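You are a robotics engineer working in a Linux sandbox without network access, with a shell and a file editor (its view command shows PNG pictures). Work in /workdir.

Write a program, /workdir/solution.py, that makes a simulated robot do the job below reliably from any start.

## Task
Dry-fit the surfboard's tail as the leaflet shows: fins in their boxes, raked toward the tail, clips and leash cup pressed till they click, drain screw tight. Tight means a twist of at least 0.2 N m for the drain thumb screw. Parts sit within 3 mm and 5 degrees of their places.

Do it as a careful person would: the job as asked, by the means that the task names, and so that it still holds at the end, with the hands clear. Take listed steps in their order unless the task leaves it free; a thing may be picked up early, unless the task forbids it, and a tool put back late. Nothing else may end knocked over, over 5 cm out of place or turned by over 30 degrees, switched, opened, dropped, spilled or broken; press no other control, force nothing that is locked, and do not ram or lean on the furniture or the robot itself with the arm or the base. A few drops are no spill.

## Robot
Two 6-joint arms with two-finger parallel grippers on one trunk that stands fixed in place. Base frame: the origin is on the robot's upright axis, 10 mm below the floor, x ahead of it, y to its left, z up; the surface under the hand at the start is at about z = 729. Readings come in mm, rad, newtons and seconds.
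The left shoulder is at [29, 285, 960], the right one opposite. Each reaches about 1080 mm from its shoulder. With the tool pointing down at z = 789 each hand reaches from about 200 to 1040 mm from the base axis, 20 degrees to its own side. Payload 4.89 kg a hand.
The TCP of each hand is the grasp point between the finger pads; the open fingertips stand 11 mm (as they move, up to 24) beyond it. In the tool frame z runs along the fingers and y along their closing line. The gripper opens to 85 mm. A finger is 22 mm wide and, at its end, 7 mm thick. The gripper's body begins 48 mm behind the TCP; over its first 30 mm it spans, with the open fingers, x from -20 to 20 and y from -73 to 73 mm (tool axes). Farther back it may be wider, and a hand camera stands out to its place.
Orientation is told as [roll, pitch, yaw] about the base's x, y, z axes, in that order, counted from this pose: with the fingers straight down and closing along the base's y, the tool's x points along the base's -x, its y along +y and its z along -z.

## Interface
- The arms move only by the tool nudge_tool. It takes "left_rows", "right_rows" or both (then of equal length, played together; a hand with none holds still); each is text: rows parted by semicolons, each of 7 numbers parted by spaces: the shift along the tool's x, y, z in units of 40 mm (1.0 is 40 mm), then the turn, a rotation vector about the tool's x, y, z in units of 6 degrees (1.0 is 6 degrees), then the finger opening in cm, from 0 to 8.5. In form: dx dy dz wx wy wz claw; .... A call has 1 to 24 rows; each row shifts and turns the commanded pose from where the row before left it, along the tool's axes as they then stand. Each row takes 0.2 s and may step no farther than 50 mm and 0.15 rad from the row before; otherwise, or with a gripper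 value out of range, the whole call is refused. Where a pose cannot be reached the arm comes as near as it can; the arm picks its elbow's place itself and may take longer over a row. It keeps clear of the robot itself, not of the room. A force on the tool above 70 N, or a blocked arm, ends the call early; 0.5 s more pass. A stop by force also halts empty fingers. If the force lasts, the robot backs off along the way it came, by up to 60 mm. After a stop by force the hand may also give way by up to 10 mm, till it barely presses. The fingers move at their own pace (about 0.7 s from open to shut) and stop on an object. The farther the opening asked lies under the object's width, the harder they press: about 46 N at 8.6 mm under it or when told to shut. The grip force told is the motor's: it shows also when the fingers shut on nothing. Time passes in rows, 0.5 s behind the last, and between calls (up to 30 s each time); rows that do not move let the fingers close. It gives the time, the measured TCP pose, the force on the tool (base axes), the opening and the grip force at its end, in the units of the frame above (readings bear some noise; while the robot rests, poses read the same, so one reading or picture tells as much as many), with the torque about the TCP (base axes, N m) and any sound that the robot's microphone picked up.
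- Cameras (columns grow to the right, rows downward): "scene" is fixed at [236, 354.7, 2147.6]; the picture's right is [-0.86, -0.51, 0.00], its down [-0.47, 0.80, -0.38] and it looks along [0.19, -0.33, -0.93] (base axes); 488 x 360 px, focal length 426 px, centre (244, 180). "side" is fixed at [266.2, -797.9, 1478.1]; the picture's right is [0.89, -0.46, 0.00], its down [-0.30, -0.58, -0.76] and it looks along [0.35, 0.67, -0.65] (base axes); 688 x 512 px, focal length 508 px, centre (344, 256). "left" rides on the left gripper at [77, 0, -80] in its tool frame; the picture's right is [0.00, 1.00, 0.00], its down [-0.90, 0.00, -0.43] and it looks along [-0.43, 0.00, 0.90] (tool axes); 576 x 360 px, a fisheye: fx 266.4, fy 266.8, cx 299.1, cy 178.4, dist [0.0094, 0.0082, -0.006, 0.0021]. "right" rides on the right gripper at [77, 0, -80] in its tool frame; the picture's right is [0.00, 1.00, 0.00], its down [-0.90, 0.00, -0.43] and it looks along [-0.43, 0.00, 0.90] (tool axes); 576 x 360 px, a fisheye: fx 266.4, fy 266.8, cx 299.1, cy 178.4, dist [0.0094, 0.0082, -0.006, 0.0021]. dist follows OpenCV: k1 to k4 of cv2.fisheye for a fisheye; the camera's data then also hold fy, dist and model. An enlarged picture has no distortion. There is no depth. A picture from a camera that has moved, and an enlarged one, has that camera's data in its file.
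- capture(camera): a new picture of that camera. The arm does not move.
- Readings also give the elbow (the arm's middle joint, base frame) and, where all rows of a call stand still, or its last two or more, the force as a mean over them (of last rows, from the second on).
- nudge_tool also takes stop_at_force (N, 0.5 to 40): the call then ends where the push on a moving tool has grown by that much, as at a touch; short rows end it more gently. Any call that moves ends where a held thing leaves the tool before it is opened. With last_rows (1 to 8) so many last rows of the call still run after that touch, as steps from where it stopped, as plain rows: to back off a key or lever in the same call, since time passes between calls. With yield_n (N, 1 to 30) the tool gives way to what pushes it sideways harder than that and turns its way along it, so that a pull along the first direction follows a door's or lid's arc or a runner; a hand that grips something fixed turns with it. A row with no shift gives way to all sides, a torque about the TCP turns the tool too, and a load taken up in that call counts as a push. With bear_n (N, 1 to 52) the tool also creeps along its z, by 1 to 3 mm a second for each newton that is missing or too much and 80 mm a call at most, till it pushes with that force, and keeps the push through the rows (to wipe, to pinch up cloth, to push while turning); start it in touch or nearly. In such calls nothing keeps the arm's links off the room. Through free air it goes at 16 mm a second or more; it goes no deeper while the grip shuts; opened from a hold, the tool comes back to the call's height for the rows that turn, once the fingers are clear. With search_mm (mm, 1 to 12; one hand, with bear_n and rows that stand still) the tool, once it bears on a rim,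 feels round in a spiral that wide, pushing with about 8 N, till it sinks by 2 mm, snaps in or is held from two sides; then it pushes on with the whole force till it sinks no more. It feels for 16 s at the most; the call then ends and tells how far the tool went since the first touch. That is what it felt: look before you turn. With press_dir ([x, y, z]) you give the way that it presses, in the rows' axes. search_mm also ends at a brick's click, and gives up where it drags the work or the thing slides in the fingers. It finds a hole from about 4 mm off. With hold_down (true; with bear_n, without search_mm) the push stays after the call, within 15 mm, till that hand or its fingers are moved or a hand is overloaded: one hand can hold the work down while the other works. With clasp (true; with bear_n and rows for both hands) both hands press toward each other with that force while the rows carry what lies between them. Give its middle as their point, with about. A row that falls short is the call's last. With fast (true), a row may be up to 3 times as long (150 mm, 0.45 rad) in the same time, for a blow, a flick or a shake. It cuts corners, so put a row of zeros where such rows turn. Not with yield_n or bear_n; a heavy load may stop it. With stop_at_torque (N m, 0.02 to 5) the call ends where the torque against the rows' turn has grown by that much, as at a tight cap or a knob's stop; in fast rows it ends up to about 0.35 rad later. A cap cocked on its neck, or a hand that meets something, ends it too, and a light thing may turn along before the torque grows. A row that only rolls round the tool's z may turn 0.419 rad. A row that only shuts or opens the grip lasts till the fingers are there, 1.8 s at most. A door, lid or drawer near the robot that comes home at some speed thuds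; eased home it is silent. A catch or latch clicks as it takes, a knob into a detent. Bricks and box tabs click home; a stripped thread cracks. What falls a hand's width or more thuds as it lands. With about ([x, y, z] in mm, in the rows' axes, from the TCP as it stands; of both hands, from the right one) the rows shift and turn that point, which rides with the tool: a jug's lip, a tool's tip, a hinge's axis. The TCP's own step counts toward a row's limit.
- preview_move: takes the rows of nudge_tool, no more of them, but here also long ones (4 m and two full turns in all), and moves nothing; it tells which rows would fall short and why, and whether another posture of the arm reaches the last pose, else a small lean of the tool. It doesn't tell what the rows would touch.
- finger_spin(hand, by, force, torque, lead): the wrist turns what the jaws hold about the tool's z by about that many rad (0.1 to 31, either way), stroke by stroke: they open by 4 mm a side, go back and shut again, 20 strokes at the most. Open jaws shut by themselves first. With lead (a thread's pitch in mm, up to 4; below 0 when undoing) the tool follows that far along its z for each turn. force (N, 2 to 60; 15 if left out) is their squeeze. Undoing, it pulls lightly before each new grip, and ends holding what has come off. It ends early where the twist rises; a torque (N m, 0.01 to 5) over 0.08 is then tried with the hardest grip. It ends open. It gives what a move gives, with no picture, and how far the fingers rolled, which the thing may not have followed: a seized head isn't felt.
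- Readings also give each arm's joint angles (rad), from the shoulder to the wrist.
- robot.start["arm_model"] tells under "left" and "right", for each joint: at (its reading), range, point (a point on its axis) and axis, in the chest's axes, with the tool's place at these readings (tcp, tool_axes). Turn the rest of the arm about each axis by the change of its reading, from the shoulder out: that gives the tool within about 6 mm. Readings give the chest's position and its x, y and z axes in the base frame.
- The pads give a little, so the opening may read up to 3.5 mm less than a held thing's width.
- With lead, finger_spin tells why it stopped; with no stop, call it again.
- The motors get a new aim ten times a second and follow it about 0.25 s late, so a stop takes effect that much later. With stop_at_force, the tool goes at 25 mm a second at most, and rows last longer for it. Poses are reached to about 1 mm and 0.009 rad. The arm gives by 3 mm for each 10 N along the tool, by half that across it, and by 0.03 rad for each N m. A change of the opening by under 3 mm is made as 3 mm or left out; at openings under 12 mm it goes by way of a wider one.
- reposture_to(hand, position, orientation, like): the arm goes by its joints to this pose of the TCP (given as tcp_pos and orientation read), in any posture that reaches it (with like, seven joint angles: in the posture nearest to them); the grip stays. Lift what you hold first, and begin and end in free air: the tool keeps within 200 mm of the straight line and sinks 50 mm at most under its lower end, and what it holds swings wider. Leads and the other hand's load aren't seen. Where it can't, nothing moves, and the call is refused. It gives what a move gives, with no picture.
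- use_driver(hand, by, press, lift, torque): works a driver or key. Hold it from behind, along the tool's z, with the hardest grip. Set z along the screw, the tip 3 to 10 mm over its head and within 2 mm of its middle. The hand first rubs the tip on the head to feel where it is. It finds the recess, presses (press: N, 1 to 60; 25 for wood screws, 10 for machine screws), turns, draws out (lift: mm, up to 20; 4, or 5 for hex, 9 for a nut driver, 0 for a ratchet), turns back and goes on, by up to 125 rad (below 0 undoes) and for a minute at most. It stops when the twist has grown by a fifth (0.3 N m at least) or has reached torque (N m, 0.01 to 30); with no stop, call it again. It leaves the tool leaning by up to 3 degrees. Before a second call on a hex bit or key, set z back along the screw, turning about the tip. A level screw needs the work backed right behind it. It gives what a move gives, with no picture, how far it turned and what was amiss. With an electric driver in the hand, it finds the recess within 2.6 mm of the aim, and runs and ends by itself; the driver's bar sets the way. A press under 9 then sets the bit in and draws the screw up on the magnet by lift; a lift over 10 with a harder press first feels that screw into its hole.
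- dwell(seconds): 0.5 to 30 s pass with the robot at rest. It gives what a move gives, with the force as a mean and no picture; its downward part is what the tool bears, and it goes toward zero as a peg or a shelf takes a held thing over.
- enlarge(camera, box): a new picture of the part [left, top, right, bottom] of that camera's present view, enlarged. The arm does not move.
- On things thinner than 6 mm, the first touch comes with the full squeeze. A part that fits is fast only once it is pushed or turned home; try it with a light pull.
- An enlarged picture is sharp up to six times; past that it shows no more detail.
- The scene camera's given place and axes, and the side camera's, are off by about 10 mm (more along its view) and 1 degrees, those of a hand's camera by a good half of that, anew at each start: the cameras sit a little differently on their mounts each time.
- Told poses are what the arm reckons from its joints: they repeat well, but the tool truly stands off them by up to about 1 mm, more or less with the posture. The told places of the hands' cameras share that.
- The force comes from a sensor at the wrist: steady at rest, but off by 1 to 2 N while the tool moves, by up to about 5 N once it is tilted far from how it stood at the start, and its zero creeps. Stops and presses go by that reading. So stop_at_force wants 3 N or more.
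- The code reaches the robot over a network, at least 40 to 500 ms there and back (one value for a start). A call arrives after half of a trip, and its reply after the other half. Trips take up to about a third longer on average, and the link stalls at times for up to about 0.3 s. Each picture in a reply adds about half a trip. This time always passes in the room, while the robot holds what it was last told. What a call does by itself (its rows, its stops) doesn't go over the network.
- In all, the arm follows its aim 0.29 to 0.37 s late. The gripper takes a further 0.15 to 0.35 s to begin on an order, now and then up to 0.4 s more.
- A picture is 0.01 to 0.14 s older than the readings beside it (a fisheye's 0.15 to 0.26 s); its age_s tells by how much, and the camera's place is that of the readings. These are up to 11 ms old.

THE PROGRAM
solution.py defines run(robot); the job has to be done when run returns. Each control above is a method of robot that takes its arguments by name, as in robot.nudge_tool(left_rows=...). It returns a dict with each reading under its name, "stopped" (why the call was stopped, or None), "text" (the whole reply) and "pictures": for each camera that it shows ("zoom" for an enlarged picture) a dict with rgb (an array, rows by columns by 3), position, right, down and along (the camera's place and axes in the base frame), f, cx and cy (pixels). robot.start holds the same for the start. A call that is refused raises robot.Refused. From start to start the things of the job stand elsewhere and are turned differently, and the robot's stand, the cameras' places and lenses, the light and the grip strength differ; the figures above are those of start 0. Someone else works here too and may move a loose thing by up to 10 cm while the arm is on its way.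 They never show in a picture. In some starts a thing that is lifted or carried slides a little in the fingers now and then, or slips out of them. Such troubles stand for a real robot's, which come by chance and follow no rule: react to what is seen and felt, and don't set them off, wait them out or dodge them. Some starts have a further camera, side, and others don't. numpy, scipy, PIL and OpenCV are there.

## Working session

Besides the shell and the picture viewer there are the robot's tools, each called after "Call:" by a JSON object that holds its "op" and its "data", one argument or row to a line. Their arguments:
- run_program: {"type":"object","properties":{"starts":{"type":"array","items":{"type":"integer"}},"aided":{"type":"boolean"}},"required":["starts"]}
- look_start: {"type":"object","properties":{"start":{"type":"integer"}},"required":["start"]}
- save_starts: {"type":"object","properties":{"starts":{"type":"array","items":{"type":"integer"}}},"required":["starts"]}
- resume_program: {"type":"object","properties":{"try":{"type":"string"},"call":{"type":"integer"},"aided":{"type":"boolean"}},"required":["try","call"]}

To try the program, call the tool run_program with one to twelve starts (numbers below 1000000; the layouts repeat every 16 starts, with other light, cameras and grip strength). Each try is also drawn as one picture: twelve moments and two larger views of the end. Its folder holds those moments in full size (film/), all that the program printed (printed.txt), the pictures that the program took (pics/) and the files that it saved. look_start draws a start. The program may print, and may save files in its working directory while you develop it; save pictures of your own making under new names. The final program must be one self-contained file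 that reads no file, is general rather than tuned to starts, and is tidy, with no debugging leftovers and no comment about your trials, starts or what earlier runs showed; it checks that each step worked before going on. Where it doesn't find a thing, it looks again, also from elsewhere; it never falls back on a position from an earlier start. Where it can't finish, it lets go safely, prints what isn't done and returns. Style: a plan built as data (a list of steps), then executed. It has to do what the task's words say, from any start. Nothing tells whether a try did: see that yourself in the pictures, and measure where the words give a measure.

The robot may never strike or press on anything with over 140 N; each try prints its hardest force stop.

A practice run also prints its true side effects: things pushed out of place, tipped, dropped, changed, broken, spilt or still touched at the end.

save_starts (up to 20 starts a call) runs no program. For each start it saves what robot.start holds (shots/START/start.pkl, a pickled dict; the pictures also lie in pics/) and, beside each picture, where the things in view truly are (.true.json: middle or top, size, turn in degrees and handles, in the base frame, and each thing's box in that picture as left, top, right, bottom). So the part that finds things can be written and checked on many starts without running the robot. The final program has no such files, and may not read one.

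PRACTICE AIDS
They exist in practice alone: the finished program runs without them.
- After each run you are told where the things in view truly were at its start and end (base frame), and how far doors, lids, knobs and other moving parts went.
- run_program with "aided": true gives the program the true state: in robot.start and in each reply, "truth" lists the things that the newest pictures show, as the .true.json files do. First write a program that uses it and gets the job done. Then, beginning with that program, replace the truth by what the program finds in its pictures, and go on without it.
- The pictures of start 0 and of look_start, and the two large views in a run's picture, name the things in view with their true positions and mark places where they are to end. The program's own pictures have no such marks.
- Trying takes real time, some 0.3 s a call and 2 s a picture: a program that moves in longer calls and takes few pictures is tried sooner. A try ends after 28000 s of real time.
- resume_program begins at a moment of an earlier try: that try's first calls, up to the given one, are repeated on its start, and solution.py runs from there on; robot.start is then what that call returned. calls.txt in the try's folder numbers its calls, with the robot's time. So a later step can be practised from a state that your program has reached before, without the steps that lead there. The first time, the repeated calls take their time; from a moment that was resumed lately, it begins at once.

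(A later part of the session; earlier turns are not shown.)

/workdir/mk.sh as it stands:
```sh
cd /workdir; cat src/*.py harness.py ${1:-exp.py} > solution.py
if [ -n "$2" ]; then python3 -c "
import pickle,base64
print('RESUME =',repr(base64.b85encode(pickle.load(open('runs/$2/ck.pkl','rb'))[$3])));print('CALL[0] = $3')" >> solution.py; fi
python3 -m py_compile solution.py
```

```bash
cd /workdir && cat src/g_job.py
```

```text
# ----------------------------------------------------------------- the job

BOARD_VIEWS = (     # camera distance, yaw and slant for calibrating a hand's camera
    (330, 0.0, (0, 0)), (280, -1.57, (0, 0.4)), (260, 1.2, (0.2, 0.2)),
    (260, 0.0, (0.6, 0)), (220, -1.3, (0.5, 0)), (260, -1.57, (0, -0.5)),
)
MEETING_PLACES = [(x, y, height) for height in (50, 110, 170, 230)      # where both hands reach well
                  for x, y in ((700, -150), (700, -50), (640, -150), (640, 0))]
SEAT_VIEWS = ((0, 0, 60), (0, 48, 24), (0, -48, 24), (30, 0, 40), (-30, 0, 40),
              (0, 0, 80), (0, 30, 50), (0, -30, 50), (25, 0, 90))
SEAT_TRIES = ((0, 0), (0, 0), (-0.7, 0), (0, 0.6), (0, -0.6), (0.7, 0), (-1.3, 0), (1.3, 0))


class Job:
    """The left arm fits every part; the right arm brings it those that lie out of its reach."""

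    def __init__(self, robot):
        self.robot = robot
        self.arms = [Arm(robot, hand) for hand in HANDS]
        self.fitter, self.helper = self.arms
        self.bench = None
        self.misses = []        # tool poses at which a part could not be taken

    def other(self, arm):
        return self.helper if arm is self.fitter else self.fitter

    # ---- getting about

    def free(self, arm, T, opening, cloud, load=None, room=0.0):
        """Whether the arm can stand at T, and rise from there, without touching the cloud."""
        return (min(arm.slack(T), arm.slack(shift(z=15) @ T)) > 4
                and all(self.bench.room(arm, shift(z=z) @ T, opening, cloud, load) > room for z in (0, 25, 50, 80)))

    def park(self, arm):
        place = tool((400, 680 * SIDE[arm.hand], 1120))
        if gap(arm.aim, place)[0] > 50:
            self.travel(arm, place, alone=False)

    def leg(self, arm, ends, cloud):
        """The lowest way from over one pose to over another that leaves room, and how much room it lacks."""
        load, opening = arm.part and (arm.part.kind, arm.grasp), max(arm.width, arm.opening)
        heights, least = [T[2, 3] for T in ends], np.inf
        for height in np.arange(min(heights), max(heights) + 260, 20):
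            over = [arm.drawn_in(shift(z=max(0, height - T[2, 3])) @ T) for T in ends]
            poses = [arm.drawn_in(T) for T in over[:1] + between(*over, 38)]
            lack = max(0, *(15 - self.bench.room(arm, T, opening, cloud, load) for T in poses))
            lack += 100 * (min(map(arm.slack, poses)) < 0)
            if lack < least:
                way, least = [poses[0], *poses, poses[-1]], lack
            if not lack:
                break
        return way, least

    def travel(self, arm, target, alone=True):
        """Go to target; alone, the other arm first gets out of the way.

        A part is carried low and away from the table's edges.
        """
        other, bench = self.other(arm), self.bench
        if alone:
            self.park(other)
        if bench is None:
            return arm.move(target, rest=1)
        cloud, routes = np.vstack([bench.cloud(arm.part), other.cloud(other.pose, other.width)]), []
        for lane in [[], *(bench.lanes(arm.aim, target) if arm.part else ())]:
            stops = [arm.aim, *lane, target]
            ways, lacks = zip(*(self.leg(arm, ends, cloud) for ends in zip(stops, stops[1:])))
            way = sum(ways, [])
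            routes.append((max(lacks), bench.exposure(way), way))
        note('ROUTES', ' '.join('%.0f/%.0f/%.0f' % (r[0], r[1] / 1000, max(T[2, 3] for T in r[2]) - TIP - bench.board[2, 3]) for r in routes)) if len(routes) > 1 else 0  #DBG
        arm.move(*min(routes, key=lambda route: route[:2])[2], target, rest=1)

    # ---- looking

    def calibrate(self):
        """Find the board, the kit's scale and where the hands' cameras truly sit."""
        board, _ = sight_board(self.fitter.first_shot, upright((700, 250, 800), 0), 1.0)
        first = board = upright(board[:3, 3], yaw_of(board))
        scale = start = 1.0
        for arm, views, spread in ((self.fitter, BOARD_VIEWS, (30, 30, 30, 0.003, 0.003, 0.05, 0.05)),
                                   (self.helper, BOARD_VIEWS[:3], (0.7, 0.7, 0.7, 0.002, 0.002, 0.002, 0.0005))):
            sights = []
            for view in views:
                self.travel(arm, arm.viewpoint(board[:3, 3], *view))
                shot = arm.shoot()
                seen, share = sight_board(shot, board, scale)
                if share > WELL_SEEN:
                    sights.append((shot, seen))
                    arm.mount, board, scale = solve_mount(sights, first, start, spread)
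            if len(sights) < 2:
                raise Setback("the board was not found")
            self.bench = self.bench or Bench(board, scale)
            first, start = board, scale

    def look_down(self, point, distance, slant=(0.0, 0.0)):
        """Point the nearer hand's camera at the point; returns that arm."""
        arm = min(self.arms, key=lambda arm: np.linalg.norm(arm.base - point))
        arm.opening, cloud = 85, self.bench.cloud()
        views = [arm.viewpoint(point, distance + more, 0.0, slant) for more in range(0, 300, 30)]
        self.travel(arm, next((T for T in views if self.free(arm, T, 85, cloud, room=30)), views[-1]))
        return arm

    def survey(self, focus):
        """Look over the table, from focus outward, till every part has been seen well."""
        bench, visited = self.bench, []
        points = lookouts = bench.lookouts(focus)
        while points and (bench.missing() or not visited):
            visited.append(points[0])
            bench.take_stock(self.look_down(points[0], 370).shoot(screen=bench.screen()), points[0])
            doubts = [np.r_[part.middle[:2], bench.table] for part in bench.loose() if 0 < part.score <= WELL_SEEN]
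            points = [point for point in doubts + lookouts if np.linalg.norm(visited - point, axis=1).min() > 40]
        bench.note_rail()

    def take_stock(self):
        self.survey(apply(self.bench.board, (-350, 100, 0)))
        unseen = [name for name in STOCK if not any(part.score for part in self.bench.loose(name))]
        if unseen:
            raise Setback(f"no {unseen[0]} was found")
        self.bench.note_table()

    def examine(self, guesses, first):
        """Look from two more sides at what the first shot seems to show; returns its pose, or None."""
        best, shots = guesses[0], [first]
        across = unit(max(best.pose[:2, 2], best.pose[:2, 1] / 2, key=np.linalg.norm))
        for slant in (0.55, -0.55):
            arm = self.look_down(best.middle, 200 + best.kind.high[0], slant * across)
            shots.append(arm.shoot(padded(best.points, 25), self.bench.cloud()))
        T, score = best.kind.triangulate(shots, [guess.pose for guess in guesses[:8]])
        note('SEEK', best.kind.name, '%.2f' % score, T is not None and six(T), ['%.2f' % g.score for g in guesses[:3]])  #DBG
        return T if score > (0.65 if best.kind.blade is None else 0.5) and self.bench.is_new(Part(best.kind, T)) else None

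    def seek(self, part, place):
        """Find a part that has fallen on its way to place and may lie any way up."""
        bench, tried = self.bench, []
        for point, slant in bench.search_views(part.middle):
            first = self.look_down(point, 370 + 60 * slant.any(), slant).shoot(screen=bench.screen())
            guesses = bench.guesses(first, point, part.kind)
            fresh = (guess for guess in guesses if guess.score > max(
                (old.score + 0.1 for old in tried if old.distance([guess.middle]) < 15), default=0.25))
            for best in itertools.islice(fresh, 3):
                tried.append(best)
                T = self.examine([guess for guess in guesses if best.distance([guess.middle]) < 15], first)
                if T is not None:
                    bench.note_found(part, T, place)
                    return bench.take_stock(first, point)

    def find(self, kind, place=None):
        """The loose parts of that kind, after a new look for those that have gone missing."""
        bench = self.bench
        for lost in [part for part in bench.loose(kind.name) if not part.score and not part.fallen][:1]:
            self.survey(lost.middle)
            for part in bench.loose(kind.name) if place else ():
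                if part.score <= WELL_SEEN or gap(part.pose, lost.pose)[0] < 6:     # not moved, so it lies some other way
                    part.write_off()
        for part in bench.loose(kind.name) if place else ():
            if not part.score:
                self.seek(part, place)
        parts = [part for part in bench.loose(kind.name) if part.score]
        if not parts or place and bench.fitted([kind.name], place):
            raise Setback(f"no loose {kind.name} was found")
        return [part for part in parts if part.fallen] or parts

    def look_at(self, arm, part):
        """Measure a resting part from where the arm is."""
        shot = part.kind.filtered(arm.shoot(padded(part.points, 10), self.bench.screen()))
        T, share = best_fit(part.kind.measure([shot], nudge @ part.pose, nudge @ shift(*part.middle), LEVEL, reaches)
                            for reaches in ((6, 3, 1.5, 0.8), (1.5, 1, 0.8)) for nudge in NUDGES)
        note('LOOK %.2f' % share, six(inv(part.pose) @ T))  #DBG
        if share < 0.55:
            part.score = 0
            raise Setback(f"the {part.kind.name} is not where it was")
        part.pose = T

    def side_shot(self, arm, part, axis, alone=True):
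        """A picture of the part, taken as nearly along the level axis as there is room; or None."""
        other, points = self.other(arm), part.points[::3]
        screen = np.vstack([self.bench.cloud(part), other.cloud(other.pose, other.width)])
        axis = unit(axis * (1, 1, 0)) * np.sign(axis @ (points[0] - arm.base))
        ways = [apply(pose(turn=-turn * SIDE[arm.hand] * UP), axis) for turn in (0, 0.4, -0.4, 0.7)]
        views = [arm.viewpoint(part.middle, distance, np.arctan2(way[1], way[0]), slant * way[:2])
                 for distance in (230, 280, 340) for slant in (1.5, 1.0, 0.7, -0.7) for way in ways]
        views = [T for T in views if self.free(arm, T, 85, np.vstack([screen, points]), room=25)]
        if not views:
            return None
        arm.opening = 85
        self.travel(arm, max(views, key=lambda T: min(0.9, round(arm.would_show(T, points, screen), 1))), alone)
        return arm.shoot(padded(points, 15 + part.kind.high[0] * (other.doubts > 0)), self.bench.cloud(part), hand_at(other.pose, other.width))

    def gauge(self):
        """The helper looks from the side at how the part sits in the fitter's fingers."""
        arm, part, cloud = self.fitter, self.fitter.part, self.bench.cloud(self.fitter.part)
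        shows = [tool((x, y, self.bench.table + height + 60), -np.pi / 2) for x, y, height in MEETING_PLACES]
        if not any(distance < 60 and angle < 0.7 for distance, angle in (gap(arm.pose, T) for T in shows)):
            self.travel(arm, next((T for T in shows if self.free(arm, T, 40, cloud, (part.kind, arm.grasp), 30)), shows[-1]))
        part.pose = arm.held
        shot = self.side_shot(self.helper, part, arm.pose[:3, 1], alone=False)
        seen, score = part.kind.slid(shot, part.pose, arm.pads) if shot else (None, 0.0)
        note('GAUGE %.2f' % score, seen is not None and six(inv(arm.pads) @ seen @ inv(part.pose) @ arm.pads))  #DBG
        if score < 0.4:
            raise Setback(f"the {part.kind.name} is not seen in the fingers")
        arm.grasp = arm.grasp @ inv(planar(inv(arm.pose) @ seen @ arm.grasp))

    def look_in_hand(self, sunk=-1.0):
        """Measure the held part with the fitter's own camera; returns whether that can be relied on."""
        arm, kind = self.fitter, self.fitter.part.kind
        shot = arm.shoot(apply(arm.held, arm.held_edges[:, :3] + 6 * arm.held_edges[:, 6:9]))
        if kind.blade is None:
            spread, reaches = (1.5, 1, 1, 0.01, 0.04, 0.015), (1.5, 1, 0.6, 0.4)
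        else:
            spread, reaches = (1, 1, 0.5, 0.003, 0.003, 0.003), (4, 2.5, 1.2, 0.6)
        T, share = kind.measure([kind.filtered(shot)], arm.held, arm.pads, spread, reaches, sunk)
        if kind.name in HOSTS and share < 0.85:
            other, score = kind.slid(shot, arm.held, arm.pads)
            T, share = (other, score) if score > share + 0.1 else (T, share)
        note('HAND %.2f' % share, six(inv(arm.pads) @ T @ inv(arm.held) @ arm.pads))  #DBG
        # Of the other parts this camera sees too little to tell one slide from another.
        if share < 0.45 or kind.name not in HOSTS and not arm.doubts and gap(T, arm.held)[0] > 2.5:
            return False
        arm.grasp = inv(T) @ arm.pose
        return True

    # ---- taking and passing on

    def close_on(self, arm, part, target, flat=False):
        """Bring the open fingers around a part and grip it; for a flat one they go down to what it lies on."""
        start, opening = arm.aim, arm.opening
        if arm.feel(target @ shift(z=15 * flat), force=4 if flat else 6) and not flat:
            arm.move(start, step=10)
            raise Setback(f"the fingers met something on their way to the {part.kind.name}")
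        width = np.ptp(between_pads(part.kind, inv(part.pose) @ target))
        if flat:
            arm.move(arm.pose @ shift(z=tip_at(opening) - tip_at(width) - 0.5))
        grasp = inv(part.pose) @ arm.aim
        arm.grip(0)
        if arm.width < 1 or abs(arm.width - width) > 8:
            arm.grip(opening)
            arm.move(start, step=10)
            raise Setback(f"the fingers did not close on the {part.kind.name}")
        arm.part, arm.grasp, arm.doubts = part, grasp, 0

    def let_go(self, arm):
        part, part.pose = arm.part, arm.held
        arm.grip(arm.width + (8 if part.kind.blade is None else 16))
        arm.part, arm.doubts = None, 0
        return part

    def pick(self, part, arm, grasp, opening):
        arm.opening = opening
        self.misses.append(part.pose @ grasp)
        self.travel(arm, arm.drawn_in(shift(z=60) @ part.pose @ grasp))
        if part.kind.blade is None:
            self.look_at(arm, part)
        target = part.pose @ grasp
        back = shift(*20 * unit(UP - target[2, 1] * target[:3, 1]))
        arm.move(arm.drawn_in(back @ target), step=20)
        try:
            self.close_on(arm, part, target, flat=part.kind.blade is not None and abs(grasp[1, 1]) < 0.5)
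        except Setback:
            part.score = 0
            raise
        self.misses.pop()
        arm.rise(15, 5)

    def draw_fin(self, fin):
        """The helper draws a fin from the rack."""
        arm, bench = self.helper, self.bench
        rack, = self.find(bench.kit["rack"])
        arm.opening = 85
        self.travel(arm, arm.viewpoint(apply(rack.pose, (40, 0, 0)), 370, -1.0))
        self.look_at(arm, rack)
        bench.fill_rack()
        bench.note_leans(arm.shoot(padded(np.vstack([part.points for part in bench.racked.values()]), 25)))
< truncated lines 275-371 >
...tool(top, yaw, pitch) @ shift(11 * np.sign(pitch), 0, -TIP)
                          for yaw in np.arange(-6, 6) * np.pi / 6 for pitch in (0, 0.4, -0.4, 0.8, -0.8)), key=awkwardness)
        for T, arm in itertools.product(touches, self.arms) if way is not None else ():
            if all(self.free(arm, shift(*share * way + 2 * UP) @ T, 0, cloud) for share in (0, 0.5, 1)):
                break
        else:
            raise Setback(f"the {part.kind.name} cannot be taken where it lies")
        arm.opening, arm.clicked = 0, False
        self.travel(arm, arm.drawn_in(shift(z=20) @ T))
        part.write_off()
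        if arm.feel(shift(z=-6) @ T, force=4):
            arm.bear(7)
            arm.play(between(arm.aim, shift(*way) @ arm.aim, 4))
        arm.rise(30)

    def direct_ways(self, part, grasps, cloud):
        """Ways (arm, grasp) to take a part that give the fitter one of the grasps, at once or by hand-overs."""
        kind = part.kind
        overhead = 12 * (kind.name in RAIL_FEET)        # a hidden shank is best judged from over its head
        for grasp in sorted(grasps, key=lambda grasp: awkwardness(part.pose @ grasp) + overhead * abs(grasp[2, 0] - 0.34)):
            if clears_floor(part, grasp):
                yield self.fitter, grasp
        for arm, hold in itertools.product(self.arms[::-1], lifting_holds(part) if kind.name in PASSABLE else ()):
            if clears_floor(part, hold) and self.meeting(kind, arm, hold, grasps, cloud):
                yield arm, hold

    def take_up(self, kind, place, grasps):
        parts = sorted(self.find(kind, place), key=lambda part: np.linalg.norm(part.middle - self.fitter.base))
        if parts[-1] in self.bench.racked.values():
            return self.draw_fin(parts[-1])
        for direct, part in itertools.product((True, False), parts):
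            cloud = self.bench.cloud(part)
            way = self.first_free(part, self.direct_ways(part, grasps, cloud) if direct else
                                  ((arm, hold) for hold in lifting_holds(part) for arm in self.arms), cloud)
            if way:
                return self.pick(part, *way)
        self.drag(parts[0])

    def ready(self, place):
        """Whether the fitter holds its part so that it can be fitted at place."""
        arm, kind = self.fitter, self.fitter.part.kind

        def suits(reach, angle):
            gaps = np.array([gap(arm.grasp, grasp) for grasp in fitting_holds(kind)])
            return abs(arm.grasp[2, 1]) < 0.1 and (gaps < (reach, angle)).all(1).any()

        if arm.doubts > 1 or not suits(14, 0.22):
            return False
        if arm.doubts or kind.name in TABS or kind.name in RAIL_FEET and arm.part.fallen:
            self.gauge()
        return (suits(18, 0.4) and reach_in(kind, arm.grasp) >= (6 if kind.blade is None else kind.depth)
                and self.seating(kind, place, arm.grasp) is not None)

    def fetch(self, kind, place):
        """Get a part of that kind into the fitter's hand, held so that it can be fitted at place."""
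        grasps = [grasp for grasp in fitting_holds(kind) if self.seating(kind, place, grasp) is not None]
        for _ in range(12):
            arm = next((arm for arm in self.arms if arm.part), None)
            if arm is None:
                self.take_up(kind, place, grasps)
            elif arm is self.fitter and self.ready(place):
                return
            else:
                way = (kind.name in PASSABLE and arm.doubts < 2
                       and self.meeting(kind, arm, arm.grasp, grasps, self.bench.cloud(arm.part)))
                self.hand_over(arm, *way) if way else self.set_down(arm, grasps)
        raise Setback(f"no good hold on the {kind.name} was found")

    # ---- fitting

    def seating(self, kind, place, grasp):
        """How a part that is held so is best turned in its seat's frame to be fitted, or None."""
        arm, mouth = self.fitter, self.bench.seat(kind, place)[0]
        cloud, down = self.bench.cloud(*self.bench.loose(kind.name)), shift(z=-reach_in(kind, grasp))
        turns = (0,) if kind.blade is not None else turns_of(kind)
        entries = [arm.leant(down @ mouth @ pose(turn=turn * UP), grasp, 0.14) for turn in turns]
        return next((inv(down @ mouth) @ T for T in sorted(entries, key=lambda T: awkwardness(T @ grasp))
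                     if self.free(arm, T @ grasp, opening_for(kind, grasp), cloud)), None)

    def sight_seat(self, place):
        """Measure the held part and its seat with the same camera from the same pose; returns the seat's mouth."""
        arm, bench, part = self.fitter, self.bench, self.fitter.part
        kind, cloud = part.kind, bench.cloud(part)
        turn = self.seating(kind, place, arm.grasp)
        if turn is None:
            raise Setback(f"the {kind.name} cannot be fitted as it is held")
        mouth, edges = bench.seat(kind, place)
        points = apply(mouth, edges[:, :3])
        views = [arm.drawn_in(mouth @ shift(*aside) @ turn @ arm.grasp) for aside in SEAT_VIEWS]
        views = [T for T in views if self.free(arm, T, arm.width, cloud, (kind, arm.grasp), 3)] or views[:1]

        def merit(T):
            held = T @ inv(arm.grasp)
            return (min(0.8, arm.would_show(T, points, cloud, [(held, kind.low - 1, kind.high + 1)]))
                    + round(arm.would_show(T, apply(held, arm.held_edges[:, :3]), cloud), 1) / 3)

        self.travel(arm, max(views, key=merit))
        turn = self.seating(kind, place, arm.grasp) if self.look_in_hand() else None
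        if turn is None:
            raise Setback(f"the {kind.name} has shifted in the fingers")
        shot = arm.shoot(apply(mouth, edges[:, :3] + 4 * edges[:, 6:9]), cloud, [(arm.held, kind.low - 1, kind.high + 1)])
        mouth, share = best_fit(refine([(shot, edges)], mouth @ nudge, (2, 2, 0.3, 0.002, 0.002, 0.005), (2, 1, 0.6))
                                for nudge in NUDGES)
        note('SEAT %.2f' % share, six(inv(bench.seat(kind, place)[0]) @ mouth), 'lean %.2f' % tilt_of(turn))  #DBG
        if share < 0.55:
            raise Setback(f"the seat for the {kind.name} is not clear")
        return mouth, turn

    def hover(self, frame, points):
        """Hold the part 3 mm over the frame, so that these points of it are right over their places."""
        arm = self.fitter
        above = shift(z=3) @ frame @ arm.grasp
        arm.move(arm.drawn_in(shift(z=15) @ above), step=20)
        arm.settle(above, apply(inv(arm.grasp), points), 0.3)

    def toe_in(self, frame):
        """Dip the toe of a fin's tab into its slot, slide it to the slot's end and bring the heel down."""
        arm, (toe, _, depth) = self.fitter, self.fitter.part.kind.body.high
        tipped = pose((toe, 0, 5), (0, 4.5 / toe, 0)) @ shift(-toe, 0, -5)
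        self.hover(frame @ shift(x=-3) @ tipped, [(toe, 0, 0)])
        if not arm.feel(shift(*-8 * frame[:3, 2]) @ arm.aim, force=4, step=1):
            arm.feel(shift(*6 * frame[:3, 0]) @ arm.aim, force=4, step=0.5)
            note('TOE', six(inv(frame @ tipped) @ arm.held))  #DBG
            if not arm.feel(arm.aim @ inv(tipped @ arm.grasp) @ arm.grasp):
                arm.feel(shift(z=2 - depth) @ arm.aim, force=10)

    def insert(self, place):
        """Put the held part into its seat as far as the fingers allow, and let go."""
        arm, part = self.fitter, self.fitter.part
        kind = part.kind
        foot = corners([(kind.solids[0].low, kind.solids[0].high * (1, 1, 0))])
        arm.clicked = False
        for offset in SEAT_TRIES:
            mouth, turn = self.sight_seat(place)
            frame, depth = mouth @ shift(*offset) @ turn, reach_in(kind, arm.grasp)
            if kind.blade is None:
                self.hover(frame, foot)
                arm.feel(shift(z=-3 - depth - 3 * (depth == kind.depth)) @ arm.aim, force=10)
            else:
                self.toe_in(frame)
            if kind.name.endswith("box"):       # caught at one end, it would have swung in the fingers
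                self.look_in_hand(depth)
            elif kind.blade is None and arm.held[2, 3] > mouth[2, 3] - 4.5:
                arm.grope()
            sunk = -apply(inv(mouth) @ arm.held, foot)[:, 2].max()
            note('SUNK %.1f of %.1f' % (sunk, depth))  #DBG
            # A fin that is held leaning wedges in its slot part way, and drops home when it is let go.
            if sunk > (4 if kind.blade is None else min(depth, 1 / (tilt_of(turn) + 1e-3)) - 2):
                break
            arm.move(shift(z=mouth[2, 3] + 10 - arm.held[2, 3]) @ arm.aim, step=4)
            if not self.ready(place):
                raise Setback(f"the {kind.name} has swung in the fingers")
        else:
            raise Setback(f"the {kind.name} does not go into its seat")
        self.let_go(arm)
        part.pose, part.place = mouth @ shift(z=-kind.depth), place
        arm.rise(25 if kind.blade is None else 75)
        return part

    def hold_on(self, part, grasps, opening):
        """The handiest of the tool poses on a fitted part at which the fitter has room."""
        cloud = self.bench.cloud(part)
        top = shift(z=part.kind.high[2])
        poses = sorted((self.fitter.leant(part.pose @ top, inv(top) @ grasp, 0.2) @ inv(top) @ grasp for grasp in grasps),
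                       key=awkwardness)
        target = next((T for T in poses if self.free(self.fitter, T, opening, cloud)), None)
        if target is None:
            raise Setback(f"there is no room to work on the {part.kind.name}")
        self.fitter.opening = opening
        self.travel(self.fitter, self.fitter.drawn_in(shift(z=25) @ target))
        self.fitter.grip(opening)
        return target

    def proud(self, part):
        """How far the fitter's fingertips stand above where the top of the fitted part belongs."""
        note('PROUD %.1f' % (lowest(inv(part.pose) @ self.fitter.pose, self.fitter.width) - part.kind.high[2]))  #DBG
        return lowest(inv(part.pose) @ self.fitter.pose, self.fitter.width) - part.kind.high[2]

    def touch(self, part):
        """Set the fingertips on a part, to feel that it stands in its seat."""
        arm, kind = self.fitter, part.kind
        top = self.hold_on(part, pressing_holds(kind), 2 * kind.high[1] - 10 if kind.name in HOSTS else 0)
        if not arm.feel(shift(z=-5) @ top, force=4) or self.proud(part) > kind.depth - 1:
            part.write_off()
            raise Setback(f"the {kind.name} does not stand in its seat")

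    def press(self, part, force=14):
        """Press a part home with the fingertips and check its height."""
        self.touch(part)
        self.fitter.bear(force)
        proud = self.proud(part)
        self.fitter.rise(30)
        if not -3 < proud < 1.5:
            raise Setback(f"the top of the {part.kind.name} is {proud:.1f} mm off its height")
        part.pose = shift(z=proud) @ part.pose

    def click(self, part):
        self.press(part, 62)
        if not self.fitter.clicked:
            raise Setback(f"the {part.kind.name} did not click")

    def tighten(self, part):
        arm, kind = self.fitter, part.kind
        target = self.hold_on(part, [hold_at(0, kind.high[2] - 6, 0, turn) for turn in turns_of(kind)], 40)
        arm.feel(target)
        for _ in range(4):
            stopped = arm.call("finger_spin", hand=arm.hand, by=20, force=25, torque=0.3, lead=1.5)["stopped"]
            if stopped:
                break
        arm.aim, arm.opening = arm.pose, 40
        arm.rise(30)
        self.touch(part)
        proud = self.proud(part)
        arm.rise(30)
        if "torque" not in str(stopped) or proud > 2:
            raise Setback(f"the screw is not tight and home: {stopped}, {proud:.1f} mm proud")

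    def inspect(self, fin):
        """Check from the side that a fin stands right down in its box."""
        for arm in self.arms:
            shot = self.side_shot(arm, fin, fin.pose[:3, 1])
            seen, share = fin.kind.measure([shot] if shot else [], fin.pose, fin.pose, (2, 0.3, 3, 0.01, 0.05, 0.003),
                                           (10, 5, 2.5, 1.2, 0.8), fin.kind.depth)
            if share > 0.45:
                distance, angle = gap(seen, fin.pose)
                if distance < 2.5 and angle < 0.06:
                    return
                fin.pose, fin.place, fin.fallen = seen, None, True
                raise Setback(f"the {fin.kind.name} does not stand right")
        fin.write_off()
        raise Setback(f"the {fin.kind.name} is not seen in its box")

    def fit(self, name, place, finish):
        part = self.bench.fitted([name], place)
        if part is None:
            self.fetch(self.bench.kit[name], place)
            part = self.insert(place)
        getattr(self, finish)(part)

    # ---- setbacks

    def recover(self):
        """Get clear of what was met, and write off what has left the fingers."""
        for arm in self.arms:
            arm.aim = arm.pose
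            if np.linalg.norm(arm.read("contact_force")) > 9:
                arm.play(between(arm.aim, arm.drawn_in(shift(z=15) @ arm.aim), 5))
            if arm.part:
                arm.grip(0)
                arm.doubts += 1
                if arm.width < 1:
                    self.let_go(arm).write_off()

    def stand_clear(self):
        """Set down what is still held, and take both hands away."""
        for arm in self.arms:
            if arm.part:
                self.set_down(arm)
        for arm in self.arms:
            self.park(arm)

    def attempt(self, action, *details):
        """Do a step of the plan, anew after each setback; returns whether it got done."""
        for _ in range(8):
            try:
                getattr(self, action)(*details)
                return True
            except (Setback, self.robot.Refused) as trouble:
                print(f"setback: {trouble}")
                self.recover()
        return False


PLAN = [
    ("calibrate",),
    ("take_stock",),
    ("fit", "short box", "rear left", "press"),
    ("fit", "medium box", "front left", "press"),
    ("fit", "long box", "middle", "press"),
    ("fit", "medium box", "front right", "press"),
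    ("fit", "short box", "rear right", "press"),
    ("fit", "collar", "drain", "press"),
    ("fit", "cup", "leash", "click"),
    ("fit", "screw", "drain", "tighten"),
    ("fit", "keel", "middle", "inspect"),
    ("fit", "large fin", "front right", "inspect"),
    ("fit", "large fin", "front left", "inspect"),
    ("fit", "small fin", "rear right", "inspect"),
    ("fit", "small fin", "rear left", "inspect"),
    *[("fit", "clip", place, "click") for place in POCKETS],
]


def run(robot):
    job = Job(robot)
    left = list(itertools.dropwhile(lambda step: job.attempt(*step), PLAN))
    if not job.attempt("stand_clear"):
        left.append(("stand_clear",))
    for step in left:
        print("not done:", ", ".join(step))
    if not left:
        print("the tail is fitted")
```

```bash
cd /workdir && sed -n 270,375p src/g_job.py && sh mk.sh && tail -5 solution.py
```

```text
        arm.opening = 85
        self.travel(arm, arm.viewpoint(apply(rack.pose, (40, 0, 0)), 370, -1.0))
        self.look_at(arm, rack)
        bench.fill_rack()
        bench.note_leans(arm.shoot(padded(np.vstack([part.points for part in bench.racked.values()]), 25)))
        cloud = bench.cloud(fin)
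        # At the arm's full stretch, the closing fingers tip the fin toward it by its play in the slot.
        leanings = [(arm.leant(fin.pose, grasp, 0.3), grasp) for grasp in tip_holds(fin.kind)]
        ways = [(min(85, opening + 2 * gap(T @ grasp, fin.pose @ grasp)[0]), T, grasp)
                for T, grasp in leanings for opening in (48, 34, 24) if tilt_of(T) < max(0.13, tilt_of(fin.pose) + 0.01)]
        way = next((way for way in ways if self.free(arm, way[1] @ way[2], way[0], cloud)), None)
        if way is None:
            raise Setback(f"the {fin.kind.name} cannot be reached")
        arm.opening, leaning, grasp = way
        self.travel(arm, arm.drawn_in(leaning @ shift(z=70) @ grasp))
        fin.pose = leaning
        try:
            self.close_on(arm, fin, leaning @ grasp)
        except Setback:
            if fin.fallen:          # missed twice: it is no longer in its slot
                bench.unrack(fin)
                fin.write_off()
            fin.fallen = True
            raise
        bench.unrack(fin)
        arm.move(leaning @ shift(z=20) @ grasp, step=5)

    def meeting(self, kind, giver, hold, grasps, cloud):
        """Where and with which grasp a part that the giver holds so can be taken over; or None.

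        The fitter takes it with one of the grasps.  The helper only takes a fin, by its tip, to give it back.
        """
        if giver is self.fitter:
            grasps = tip_holds(kind) if kind.name in TABS else ()
        taker, opening = self.other(giver), opening_for(kind, hold)
        hand = np.vstack([hand_points(opening), hand_points(opening - 8)])
        for grasp in grasps:
            left, right = (T[:3, 2] for T in ((grasp, hold) if taker is self.fitter else (hold, grasp)))
            if abs(left @ right) > 0.7 or min(distances(apply(inv(grasp) @ hold, hand), hand_blocks(30)) - HAND_MARGINS) < 4:
                continue
            for yaw, share, place in itertools.product((0, -0.3, 0.3, -0.6, 0.6), (0.8, 0.6, 0.45), MEETING_PLACES):
                level = pose(turn=swing(share * left + (1 - share) * right, -UP))
                x, y, _ = apply(level, right - left)
                T = upright(place + self.bench.table * UP, np.arctan2(x, y) + yaw) @ level
                offer, take = T @ hold, T @ grasp
                if (min(giver.slack(offer), taker.slack(take)) > 60 and max(offer[2, 2], take[2, 2]) < -0.38
                        and self.free(giver, offer, opening, cloud, (kind, hold), 20)
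                        and self.free(taker, take, 30, np.vstack([cloud, giver.cloud(offer, opening)]), room=4)):
                    return T, grasp
        return None

    def hand_over(self, giver, meeting, grasp):
        taker, part = self.other(giver), giver.part
        self.travel(giver, meeting @ giver.grasp)
        part.pose, taker.opening = giver.held, 30
        self.travel(taker, part.pose @ grasp @ shift(z=-75), alone=False)
        self.close_on(taker, part, part.pose @ grasp)
        self.let_go(giver)
        giver.move(giver.aim @ shift(z=-70), step=20)

    def first_free(self, part, ways, cloud):
        """The first of the ways (arm, grasp) to take a part for which there is room, with its opening; or None."""
        return next(((arm, grasp, opening) for arm, grasp in ways if arm.slack(part.pose @ grasp) > 0
                     and not any(far < 8 and angle < 0.1 for far, angle in (gap(part.pose @ grasp, T) for T in self.misses))
                     for opening in opening_for(part.kind, grasp) - np.array([0, 4])
                     if self.free(arm, part.pose @ grasp, opening, cloud)), None)

    def set_down(self, arm, grasps=()):
        """Stand the held part on a free place, as nearly upright as the hold allows.

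        It is turned so that one of the grasps can be had next, or else a hold that rights it further.
        """
        part, kind, cloud = arm.part, arm.part.kind, self.bench.cloud(arm.part)
        rank, over = stance(kind, arm.grasp)
        resting = Part(kind, over @ inv(arm.grasp))
        onward = (list(itertools.islice(self.direct_ways(resting, grasps, cloud), len(grasps)))
                  or list(itertools.product(self.arms, righting_holds(resting, rank)[:6])))
        target = None
        for T in self.bench.resting_places(part, arm.grasp, over):
            if self.free(arm, shift(z=2) @ T, arm.width + 8, cloud):
                leads_on = all(self.first_free(Part(kind, shift(x, -x) @ T @ inv(arm.grasp)), onward, cloud) for x in (5, -5))
                if leads_on or target is None:
                    target = T
                if leads_on:
                    break
        if target is None:
            raise Setback(f"there is no room to set the {kind.name} down")
        note('DOWN', rank, leads_on, six(target))  #DBG
        unsure = 0.8 * max(kind.high - kind.low) * (arm.doubts > 0)
        self.travel(arm, shift(z=25 + unsure) @ target)
        arm.feel(shift(z=-5) @ target, force=4)
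        self.let_go(arm)
        if part.fallen or unsure:
            part.write_off()
        arm.move(arm.drawn_in(arm.aim @ shift(z=-35)), step=10)

    def drag(self, part):
        """Draw a part that is hemmed in into the open, with the shut fingertips pressed on its top."""
        points, cloud, way = part.points, self.bench.cloud(part), self.bench.way_out(part)
        centre = points.mean(0)[:2]
        top = np.r_[centre, points[np.linalg.norm(points[:, :2] - centre, axis=1) < 9, 2].max()]
        touches = sorted((tool(top, yaw, pitch) @ shift(11 * np.sign(pitch), 0, -TIP)
                          for yaw in np.arange(-6, 6) * np.pi / 6 for pitch in (0, 0.4, -0.4, 0.8, -0.8)), key=awkwardness)
        for T, arm in itertools.product(touches, self.arms) if way is not None else ():
            if all(self.free(arm, shift(*share * way + 2 * UP) @ T, 0, cloud) for share in (0, 0.5, 1)):
                break
            if i == 1: note('STOCK', J.bench.scale, J.bench.missing(), ['%s %.2f %.0f %.0f' % (p.kind.name, p.score, *p.pose[:2, 3]) for p in J.bench.parts])
        else: print('DONE')
        J.stand_clear()
    except Exception: traceback.print_exc(-3)
    dump()
```

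Call:
{"op": "run_program", "data": {
  "starts": [0,2,6,10,14,15]
}}

```text
start 0: the program ran to its end; ended at 1934 s after 701 calls; force stops 0; side effects: none; picture: runs/040_start0/film.png
truly, at the start (base frame, mm): long fin box middle [717.0, -176.0, 742.0], turned -99.0 degrees; keel fin middle [767.0, -476.0, 829.0], turned 71.0 degrees; short fin box middle [582.0, -120.0, 742.0], turned -104.0 degrees; small side fin middle [563.0, -405.0, 799.0], turned 71.0 degrees; short fin box middle [836.0, -208.0, 742.0], turned -103.0 degrees; small side fin middle [614.0, -423.0, 799.0], turned 71.0 degrees; medium fin box middle [777.0, -218.0, 742.0], turned -95.0 degrees; large side fin middle [665.0, -442.0, 809.0], turned 71.0 degrees; medium fin box middle [652.0, -201.0, 742.0], turned -106.0 degrees; large side fin middle [716.0, -460.0, 809.0], turned 71.0 degrees; drain collar middle [534.0, -110.0, 742.0], turned -125.0 degrees; lock clip middle [412.0, -450.0, 752.0], turned -99.0 degrees; lock clip middle [421.0, -399.0, 752.0], turned -99.0 degrees; lock clip middle [429.0, -347.0, 752.0], turned -99.0 degrees; lock clip middle [437.0, -296.0, 752.0], turned -99.0 degrees; lock clip middle [445.0, -244.0, 752.0], turned -99.0 degrees
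truly, at the end (base frame, mm): long fin box middle [728.0, 116.0, 804.0], turned -101.0 degrees; keel fin middle [722.0, 89.0, 888.0], turned 79.0 degrees; short fin box middle [613.0, 123.0, 804.0], turned -101.0 degrees; small side fin middle [608.0, 95.0, 858.0], turned 79.0 degrees; short fin box middle [837.0, 79.0, 804.0], turned -101.0 degrees; small side fin middle [832.0, 51.0, 858.0], turned 79.0 degrees; medium fin box middle [925.0, 226.0, 804.0], turned 79.0 degrees; large side fin middle [582.0, 263.0, 868.0], turned 79.0 degrees; medium fin box middle [588.0, 293.0, 804.0], turned -101.0 degrees; large side fin middle [919.0, 197.0, 868.0], turned 79.0 degrees; drain collar middle [765.0, 300.0, 804.0], turned -123.0 degrees; lock clip middle [742.0, 189.0, 819.0], turned -100.0 degrees; lock clip middle [847.0, 126.0, 819.0], turned 78.0 degrees; lock clip middle [622.0, 170.0, 819.0], turned 78.0 degrees; lock clip middle [936.0, 283.0, 819.0], turned -101.0 degrees; lock clip middle [599.0, 350.0, 819.0], turned -102.0 degrees
514 15 the left arm was held up: stopped in row 6 (left hand): the 
530 15 the fingers did not close on the clip
685 19 the left arm was held up: stopped in row 2 (left hand): the 
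693 19 no loose clip was found
DONE

start 2: the program ran to its end; ended at 811 s after 347 calls; force stops 0; side effects: none; picture: runs/040_start2/film.png
truly, at the start (base frame, mm): long fin box middle [860.0, -38.0, 739.0], turned -90.0 degrees; keel fin middle [1000.0, -284.0, 820.0], turned 89.0 degrees; short fin box middle [716.0, 65.0, 739.0], turned -99.0 degrees; small side fin middle [799.0, -281.0, 792.0], turned 89.0 degrees; short fin box middle [980.0, 18.0, 739.0], turned -93.0 degrees; small side fin middle [849.0, -282.0, 792.0], turned 89.0 degrees; medium fin box middle [913.0, -15.0, 739.0], turned -88.0 degrees; large side fin middle [899.0, -284.0, 801.0], turned 89.0 degrees; medium fin box middle [804.0, -45.0, 739.0], turned -80.0 degrees; large side fin middle [949.0, -285.0, 801.0], turned 89.0 degrees; drain collar middle [592.0, 108.0, 739.0], turned -93.0 degrees; lock clip middle [639.0, -346.0, 749.0], turned -97.0 degrees; lock clip middle [645.0, -299.0, 749.0], turned -97.0 degrees; lock clip middle [651.0, -251.0, 749.0], turned -97.0 degrees; lock clip middle [658.0, -203.0, 749.0], turned -97.0 degrees; lock clip middle [664.0, -156.0, 749.0], turned -97.0 degrees
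truly, at the end (base frame, mm): long fin box middle [784.0, 312.0, 797.0], turned -85.0 degrees; keel fin middle [983.0, -316.0, 755.0], turned 136.0 degrees; short fin box middle [680.0, 290.0, 797.0], turned -85.0 degrees; small side fin middle [799.0, -281.0, 792.0], turned 89.0 degrees; short fin box middle [890.0, 307.0, 797.0], turned -85.0 degrees; small side fin middle [849.0, -282.0, 792.0], turned 89.0 degrees; medium fin box middle [931.0, 460.0, 797.0], turned -85.0 degrees; large side fin middle [899.0, -284.0, 801.0], turned 89.0 degrees; medium fin box middle [614.0, 434.0, 797.0], turned -86.0 degrees; large side fin middle [941.0, -284.0, 801.0], turned 89.0 degrees; drain collar middle [770.0, 485.0, 797.0], turned -82.0 degrees; lock clip middle [639.0, -346.0, 749.0], turned -97.0 degrees; lock clip middle [645.0, -299.0, 749.0], turned -97.0 degrees; lock clip middle [651.0, -251.0, 749.0], turned -97.0 degrees; lock clip middle [658.0, -203.0, 749.0], turned -97.0 degrees; lock clip middle [664.0, -156.0, 749.0], turned -97.0 degrees
128 5 the fingers met something on their way to the medium box
143 5 the left arm was held up: stopped in row 15 (left hand): the
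325 10 the right arm was held up: stopped in row 4 (right hand): th
345 10 the keel cannot be taken where it lies
345 10 the keel cannot be taken where it lies
345 10 the keel cannot be taken where it lies
345 10 the keel cannot be taken where it lies
345 10 the keel cannot be taken where it lies
FAILED ('fit', 'keel', 'middle', 'inspect')

start 6: the program ran to its end; ended at 3186 s after 1370 calls; force stops 0; side effects: none; picture: runs/040_start6/film.png
truly, at the start (base frame, mm): long fin box middle [730.0, -178.0, 732.0], turned -102.0 degrees; keel fin middle [778.0, -459.0, 814.0], turned 71.0 degrees; short fin box middle [587.0, -209.0, 732.0], turned -103.0 degrees; small side fin middle [583.0, -391.0, 785.0], turned 71.0 degrees; short fin box middle [860.0, -192.0, 732.0], turned -106.0 degrees; small side fin middle [632.0, -408.0, 785.0], turned 71.0 degrees; medium fin box middle [783.0, -157.0, 732.0], turned -103.0 degrees; large side fin middle [680.0, -427.0, 795.0], turned 71.0 degrees; medium fin box middle [684.0, -151.0, 732.0], turned -104.0 degrees; large side fin middle [729.0, -444.0, 795.0], turned 71.0 degrees; drain collar middle [528.0, 0.0, 732.0], turned -101.0 degrees; lock clip middle [469.0, -456.0, 741.0], turned -103.0 degrees; lock clip middle [481.0, -408.0, 741.0], turned -103.0 degrees; lock clip middle [492.0, -359.0, 741.0], turned -103.0 degrees; lock clip middle [504.0, -311.0, 741.0], turned -103.0 degrees; lock clip middle [515.0, -263.0, 741.0], turned -103.0 degrees
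truly, at the end (base frame, mm): long fin box middle [749.0, 123.0, 791.0], turned -102.0 degrees; keel fin middle [727.0, -148.0, 722.0], turned 120.0 degrees; short fin box middle [640.0, 130.0, 791.0], turned -102.0 degrees; small side fin middle [583.0, -391.0, 785.0], turned 71.0 degrees; short fin box middle [853.0, 86.0, 791.0], turned -102.0 degrees; small side fin middle [632.0, -408.0, 785.0], turned 71.0 degrees; medium fin box middle [938.0, 226.0, 791.0], turned -101.0 degrees; large side fin middle [680.0, -427.0, 795.0], turned 71.0 degrees; medium fin box middle [618.0, 291.0, 791.0], turned -102.0 degrees; large side fin middle [728.0, -444.0, 795.0], turned 71.0 degrees; drain collar middle [785.0, 297.0, 791.0], turned -91.0 degrees; lock clip middle [469.0, -456.0, 741.0], turned -103.0 degrees; lock clip middle [481.0, -408.0, 741.0], turned -103.0 degrees; lock clip middle [492.0, -359.0, 741.0], turned -103.0 degrees; lock clip middle [504.0, -311.0, 741.0], turned -103.0 degrees; lock clip middle [515.0, -263.0, 741.0], turned -103.0 degrees
254 8 the fingers did not close on the cup
518 10 the keel does not go into its seat
682 10 the keel does not go into its seat
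858 10 the keel does not go into its seat
1020 10 the keel does not go into its seat
1208 10 the keel does not go into its seat
1359 10 the keel does not go into its seat
FAILED ('fit', 'keel', 'middle', 'inspect')

start 10: the program ran to its end; ended at 2281 s after 835 calls; force stops 0; side effects: none; picture: runs/040_start10/film.png
truly, at the start (base frame, mm): long fin box middle [721.0, -88.0, 727.0], turned -95.0 degrees; keel fin middle [756.0, -442.0, 814.0], turned 68.0 degrees; short fin box middle [583.0, -153.0, 727.0], turned -100.0 degrees; small side fin middle [554.0, -363.0, 784.0], turned 68.0 degrees; short fin box middle [826.0, -186.0, 727.0], turned -96.0 degrees; small side fin middle [605.0, -383.0, 784.0], turned 68.0 degrees; medium fin box middle [770.0, -163.0, 727.0], turned -95.0 degrees; large side fin middle [655.0, -404.0, 794.0], turned 68.0 degrees; medium fin box middle [647.0, -160.0, 727.0], turned -106.0 degrees; large side fin middle [705.0, -424.0, 794.0], turned 68.0 degrees; drain collar middle [483.0, -5.0, 727.0], turned -93.0 degrees; lock clip middle [456.0, -384.0, 737.0], turned -103.0 degrees; lock clip middle [467.0, -333.0, 737.0], turned -103.0 degrees; lock clip middle [479.0, -282.0, 737.0], turned -103.0 degrees; lock clip middle [490.0, -231.0, 737.0], turned -103.0 degrees; lock clip middle [502.0, -180.0, 737.0], turned -103.0 degrees
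truly, at the end (base frame, mm): long fin box middle [712.0, 169.0, 790.0], turned -99.0 degrees; keel fin middle [708.0, 141.0, 874.0], turned 81.0 degrees; short fin box middle [596.0, 171.0, 790.0], turned -99.0 degrees; small side fin middle [592.0, 142.0, 843.0], turned 81.0 degrees; short fin box middle [823.0, 136.0, 790.0], turned 81.0 degrees; small side fin middle [819.0, 107.0, 843.0], turned 81.0 degrees; medium fin box middle [905.0, 286.0, 790.0], turned -99.0 degrees; large side fin middle [560.0, 309.0, 854.0], turned 81.0 degrees; medium fin box middle [564.0, 339.0, 790.0], turned -99.0 degrees; large side fin middle [900.0, 256.0, 854.0], turned 81.0 degrees; drain collar middle [741.0, 353.0, 790.0], turned -131.0 degrees; lock clip middle [724.0, 241.0, 804.0], turned -99.0 degrees; lock clip middle [831.0, 183.0, 804.0], turned 81.0 degrees; lock clip middle [604.0, 218.0, 804.0], turned -99.0 degrees; lock clip middle [914.0, 344.0, 804.0], turned -99.0 degrees; lock clip middle [574.0, 397.0, 804.0], turned -99.0 degrees
136 4 the left arm was held up: stopped in row 9 (left hand): the 
156 4 the right arm was held up: stopped in row 4 (right hand): th
688 18 the left arm was held up: stopped in row 16 (left hand): the
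705 18 the fingers did not close on the clip
787 19 the left arm was held up: stopped in row 13 (left hand): the
DONE

start 14: the program ran to its end; ended at 1622 s after 741 calls; force stops 0; side effects: none; picture: runs/040_start14/film.png
truly, at the start (base frame, mm): long fin box middle [697.0, 139.0, 731.0], turned -76.0 degrees; keel fin middle [894.0, -117.0, 813.0], turned 95.0 degrees; short fin box middle [596.0, 74.0, 731.0], turned -77.0 degrees; small side fin middle [689.0, -135.0, 784.0], turned 95.0 degrees; short fin box middle [824.0, 124.0, 731.0], turned -81.0 degrees; small side fin middle [740.0, -131.0, 784.0], turned 95.0 degrees; medium fin box middle [764.0, 151.0, 731.0], turned -81.0 degrees; large side fin middle [792.0, -128.0, 794.0], turned 95.0 degrees; medium fin box middle [643.0, 95.0, 731.0], turned -73.0 degrees; large side fin middle [843.0, -123.0, 794.0], turned 95.0 degrees; drain collar middle [462.0, 172.0, 731.0], turned -93.0 degrees; lock clip middle [518.0, -195.0, 740.0], turned -92.0 degrees; lock clip middle [520.0, -146.0, 740.0], turned -92.0 degrees; lock clip middle [522.0, -96.0, 740.0], turned -92.0 degrees; lock clip middle [524.0, -47.0, 740.0], turned -92.0 degrees; lock clip middle [526.0, 2.0, 740.0], turned -92.0 degrees
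truly, at the end (base frame, mm): long fin box middle [602.0, 414.0, 790.0], turned -78.0 degrees; keel fin middle [607.0, 388.0, 869.0], turned 102.0 degrees; short fin box middle [499.0, 376.0, 790.0], turned -78.0 degrees; small side fin middle [689.0, -135.0, 784.0], turned 95.0 degrees; short fin box middle [711.0, 423.0, 790.0], turned -77.0 degrees; small side fin middle [740.0, -131.0, 784.0], turned 95.0 degrees; medium fin box middle [731.0, 585.0, 790.0], turned -78.0 degrees; large side fin middle [792.0, -128.0, 794.0], turned 95.0 degrees; medium fin box middle [412.0, 514.0, 790.0], turned -77.0 degrees; large side fin middle [843.0, -123.0, 794.0], turned 95.0 degrees; drain collar middle [563.0, 588.0, 790.0], turned -103.0 degrees; lock clip middle [518.0, -195.0, 740.0], turned -92.0 degrees; lock clip middle [520.0, -146.0, 740.0], turned -92.0 degrees; lock clip middle [522.0, -96.0, 740.0], turned -92.0 degrees; lock clip middle [524.0, -47.0, 740.0], turned -92.0 degrees; lock clip middle [526.0, 2.0, 740.0], turned -92.0 degrees
101 4 the left arm was held up: stopped in row 6 (left hand): the 
361 10 the keel has swung in the fingers
401 10 the keel does not stand right
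500 10 the keel does not stand right
511 10 the keel has shifted in the fingers
674 10 the keel does not go into its seat
740 10 the keel does not stand right
FAILED ('fit', 'keel', 'middle', 'inspect')

start 15: the program ran to its end; ended at 1486 s after 620 calls; force stops 0; side effects: none; picture: runs/040_start15/film.png
truly, at the start (base frame, mm): long fin box middle [827.0, -16.0, 736.0], turned -91.0 degrees; keel fin middle [849.0, -339.0, 814.0], turned 96.0 degrees; short fin box middle [657.0, -19.0, 736.0], turned -112.0 degrees; small side fin middle [655.0, -361.0, 787.0], turned 96.0 degrees; short fin box middle [934.0, -16.0, 736.0], turned -97.0 degrees; small side fin middle [704.0, -356.0, 787.0], turned 96.0 degrees; medium fin box middle [871.0, -97.0, 736.0], turned -99.0 degrees; large side fin middle [752.0, -352.0, 796.0], turned 96.0 degrees; medium fin box middle [756.0, -64.0, 736.0], turned -96.0 degrees; large side fin middle [801.0, -346.0, 796.0], turned 96.0 degrees; drain collar middle [632.0, 191.0, 736.0], turned -127.0 degrees; lock clip middle [527.0, -350.0, 745.0], turned -100.0 degrees; lock clip middle [535.0, -304.0, 745.0], turned -100.0 degrees; lock clip middle [543.0, -258.0, 745.0], turned -100.0 degrees; lock clip middle [551.0, -212.0, 745.0], turned -100.0 degrees; lock clip middle [560.0, -165.0, 745.0], turned -100.0 degrees
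truly, at the end (base frame, mm): long fin box middle [819.0, 262.0, 792.0], turned -97.0 degrees; keel fin middle [816.0, 237.0, 867.0], turned 83.0 degrees; short fin box middle [715.0, 262.0, 792.0], turned -98.0 degrees; small side fin middle [711.0, 236.0, 840.0], turned 82.0 degrees; short fin box middle [919.0, 235.0, 792.0], turned -97.0 degrees; small side fin middle [916.0, 208.0, 840.0], turned 83.0 degrees; medium fin box middle [990.0, 372.0, 792.0], turned 82.0 degrees; large side fin middle [680.0, 386.0, 850.0], turned 83.0 degrees; medium fin box middle [683.0, 413.0, 792.0], turned -98.0 degrees; large side fin middle [986.0, 344.0, 850.0], turned 82.0 degrees; drain collar middle [842.0, 429.0, 792.0], turned 163.0 degrees; lock clip middle [828.0, 328.0, 805.0], turned -98.0 degrees; lock clip middle [925.0, 277.0, 805.0], turned 84.0 degrees; lock clip middle [721.0, 305.0, 805.0], turned -98.0 degrees; lock clip middle [997.0, 424.0, 805.0], turned -97.0 degrees; lock clip middle [690.0, 465.0, 805.0], turned -97.0 degrees
DONE
```

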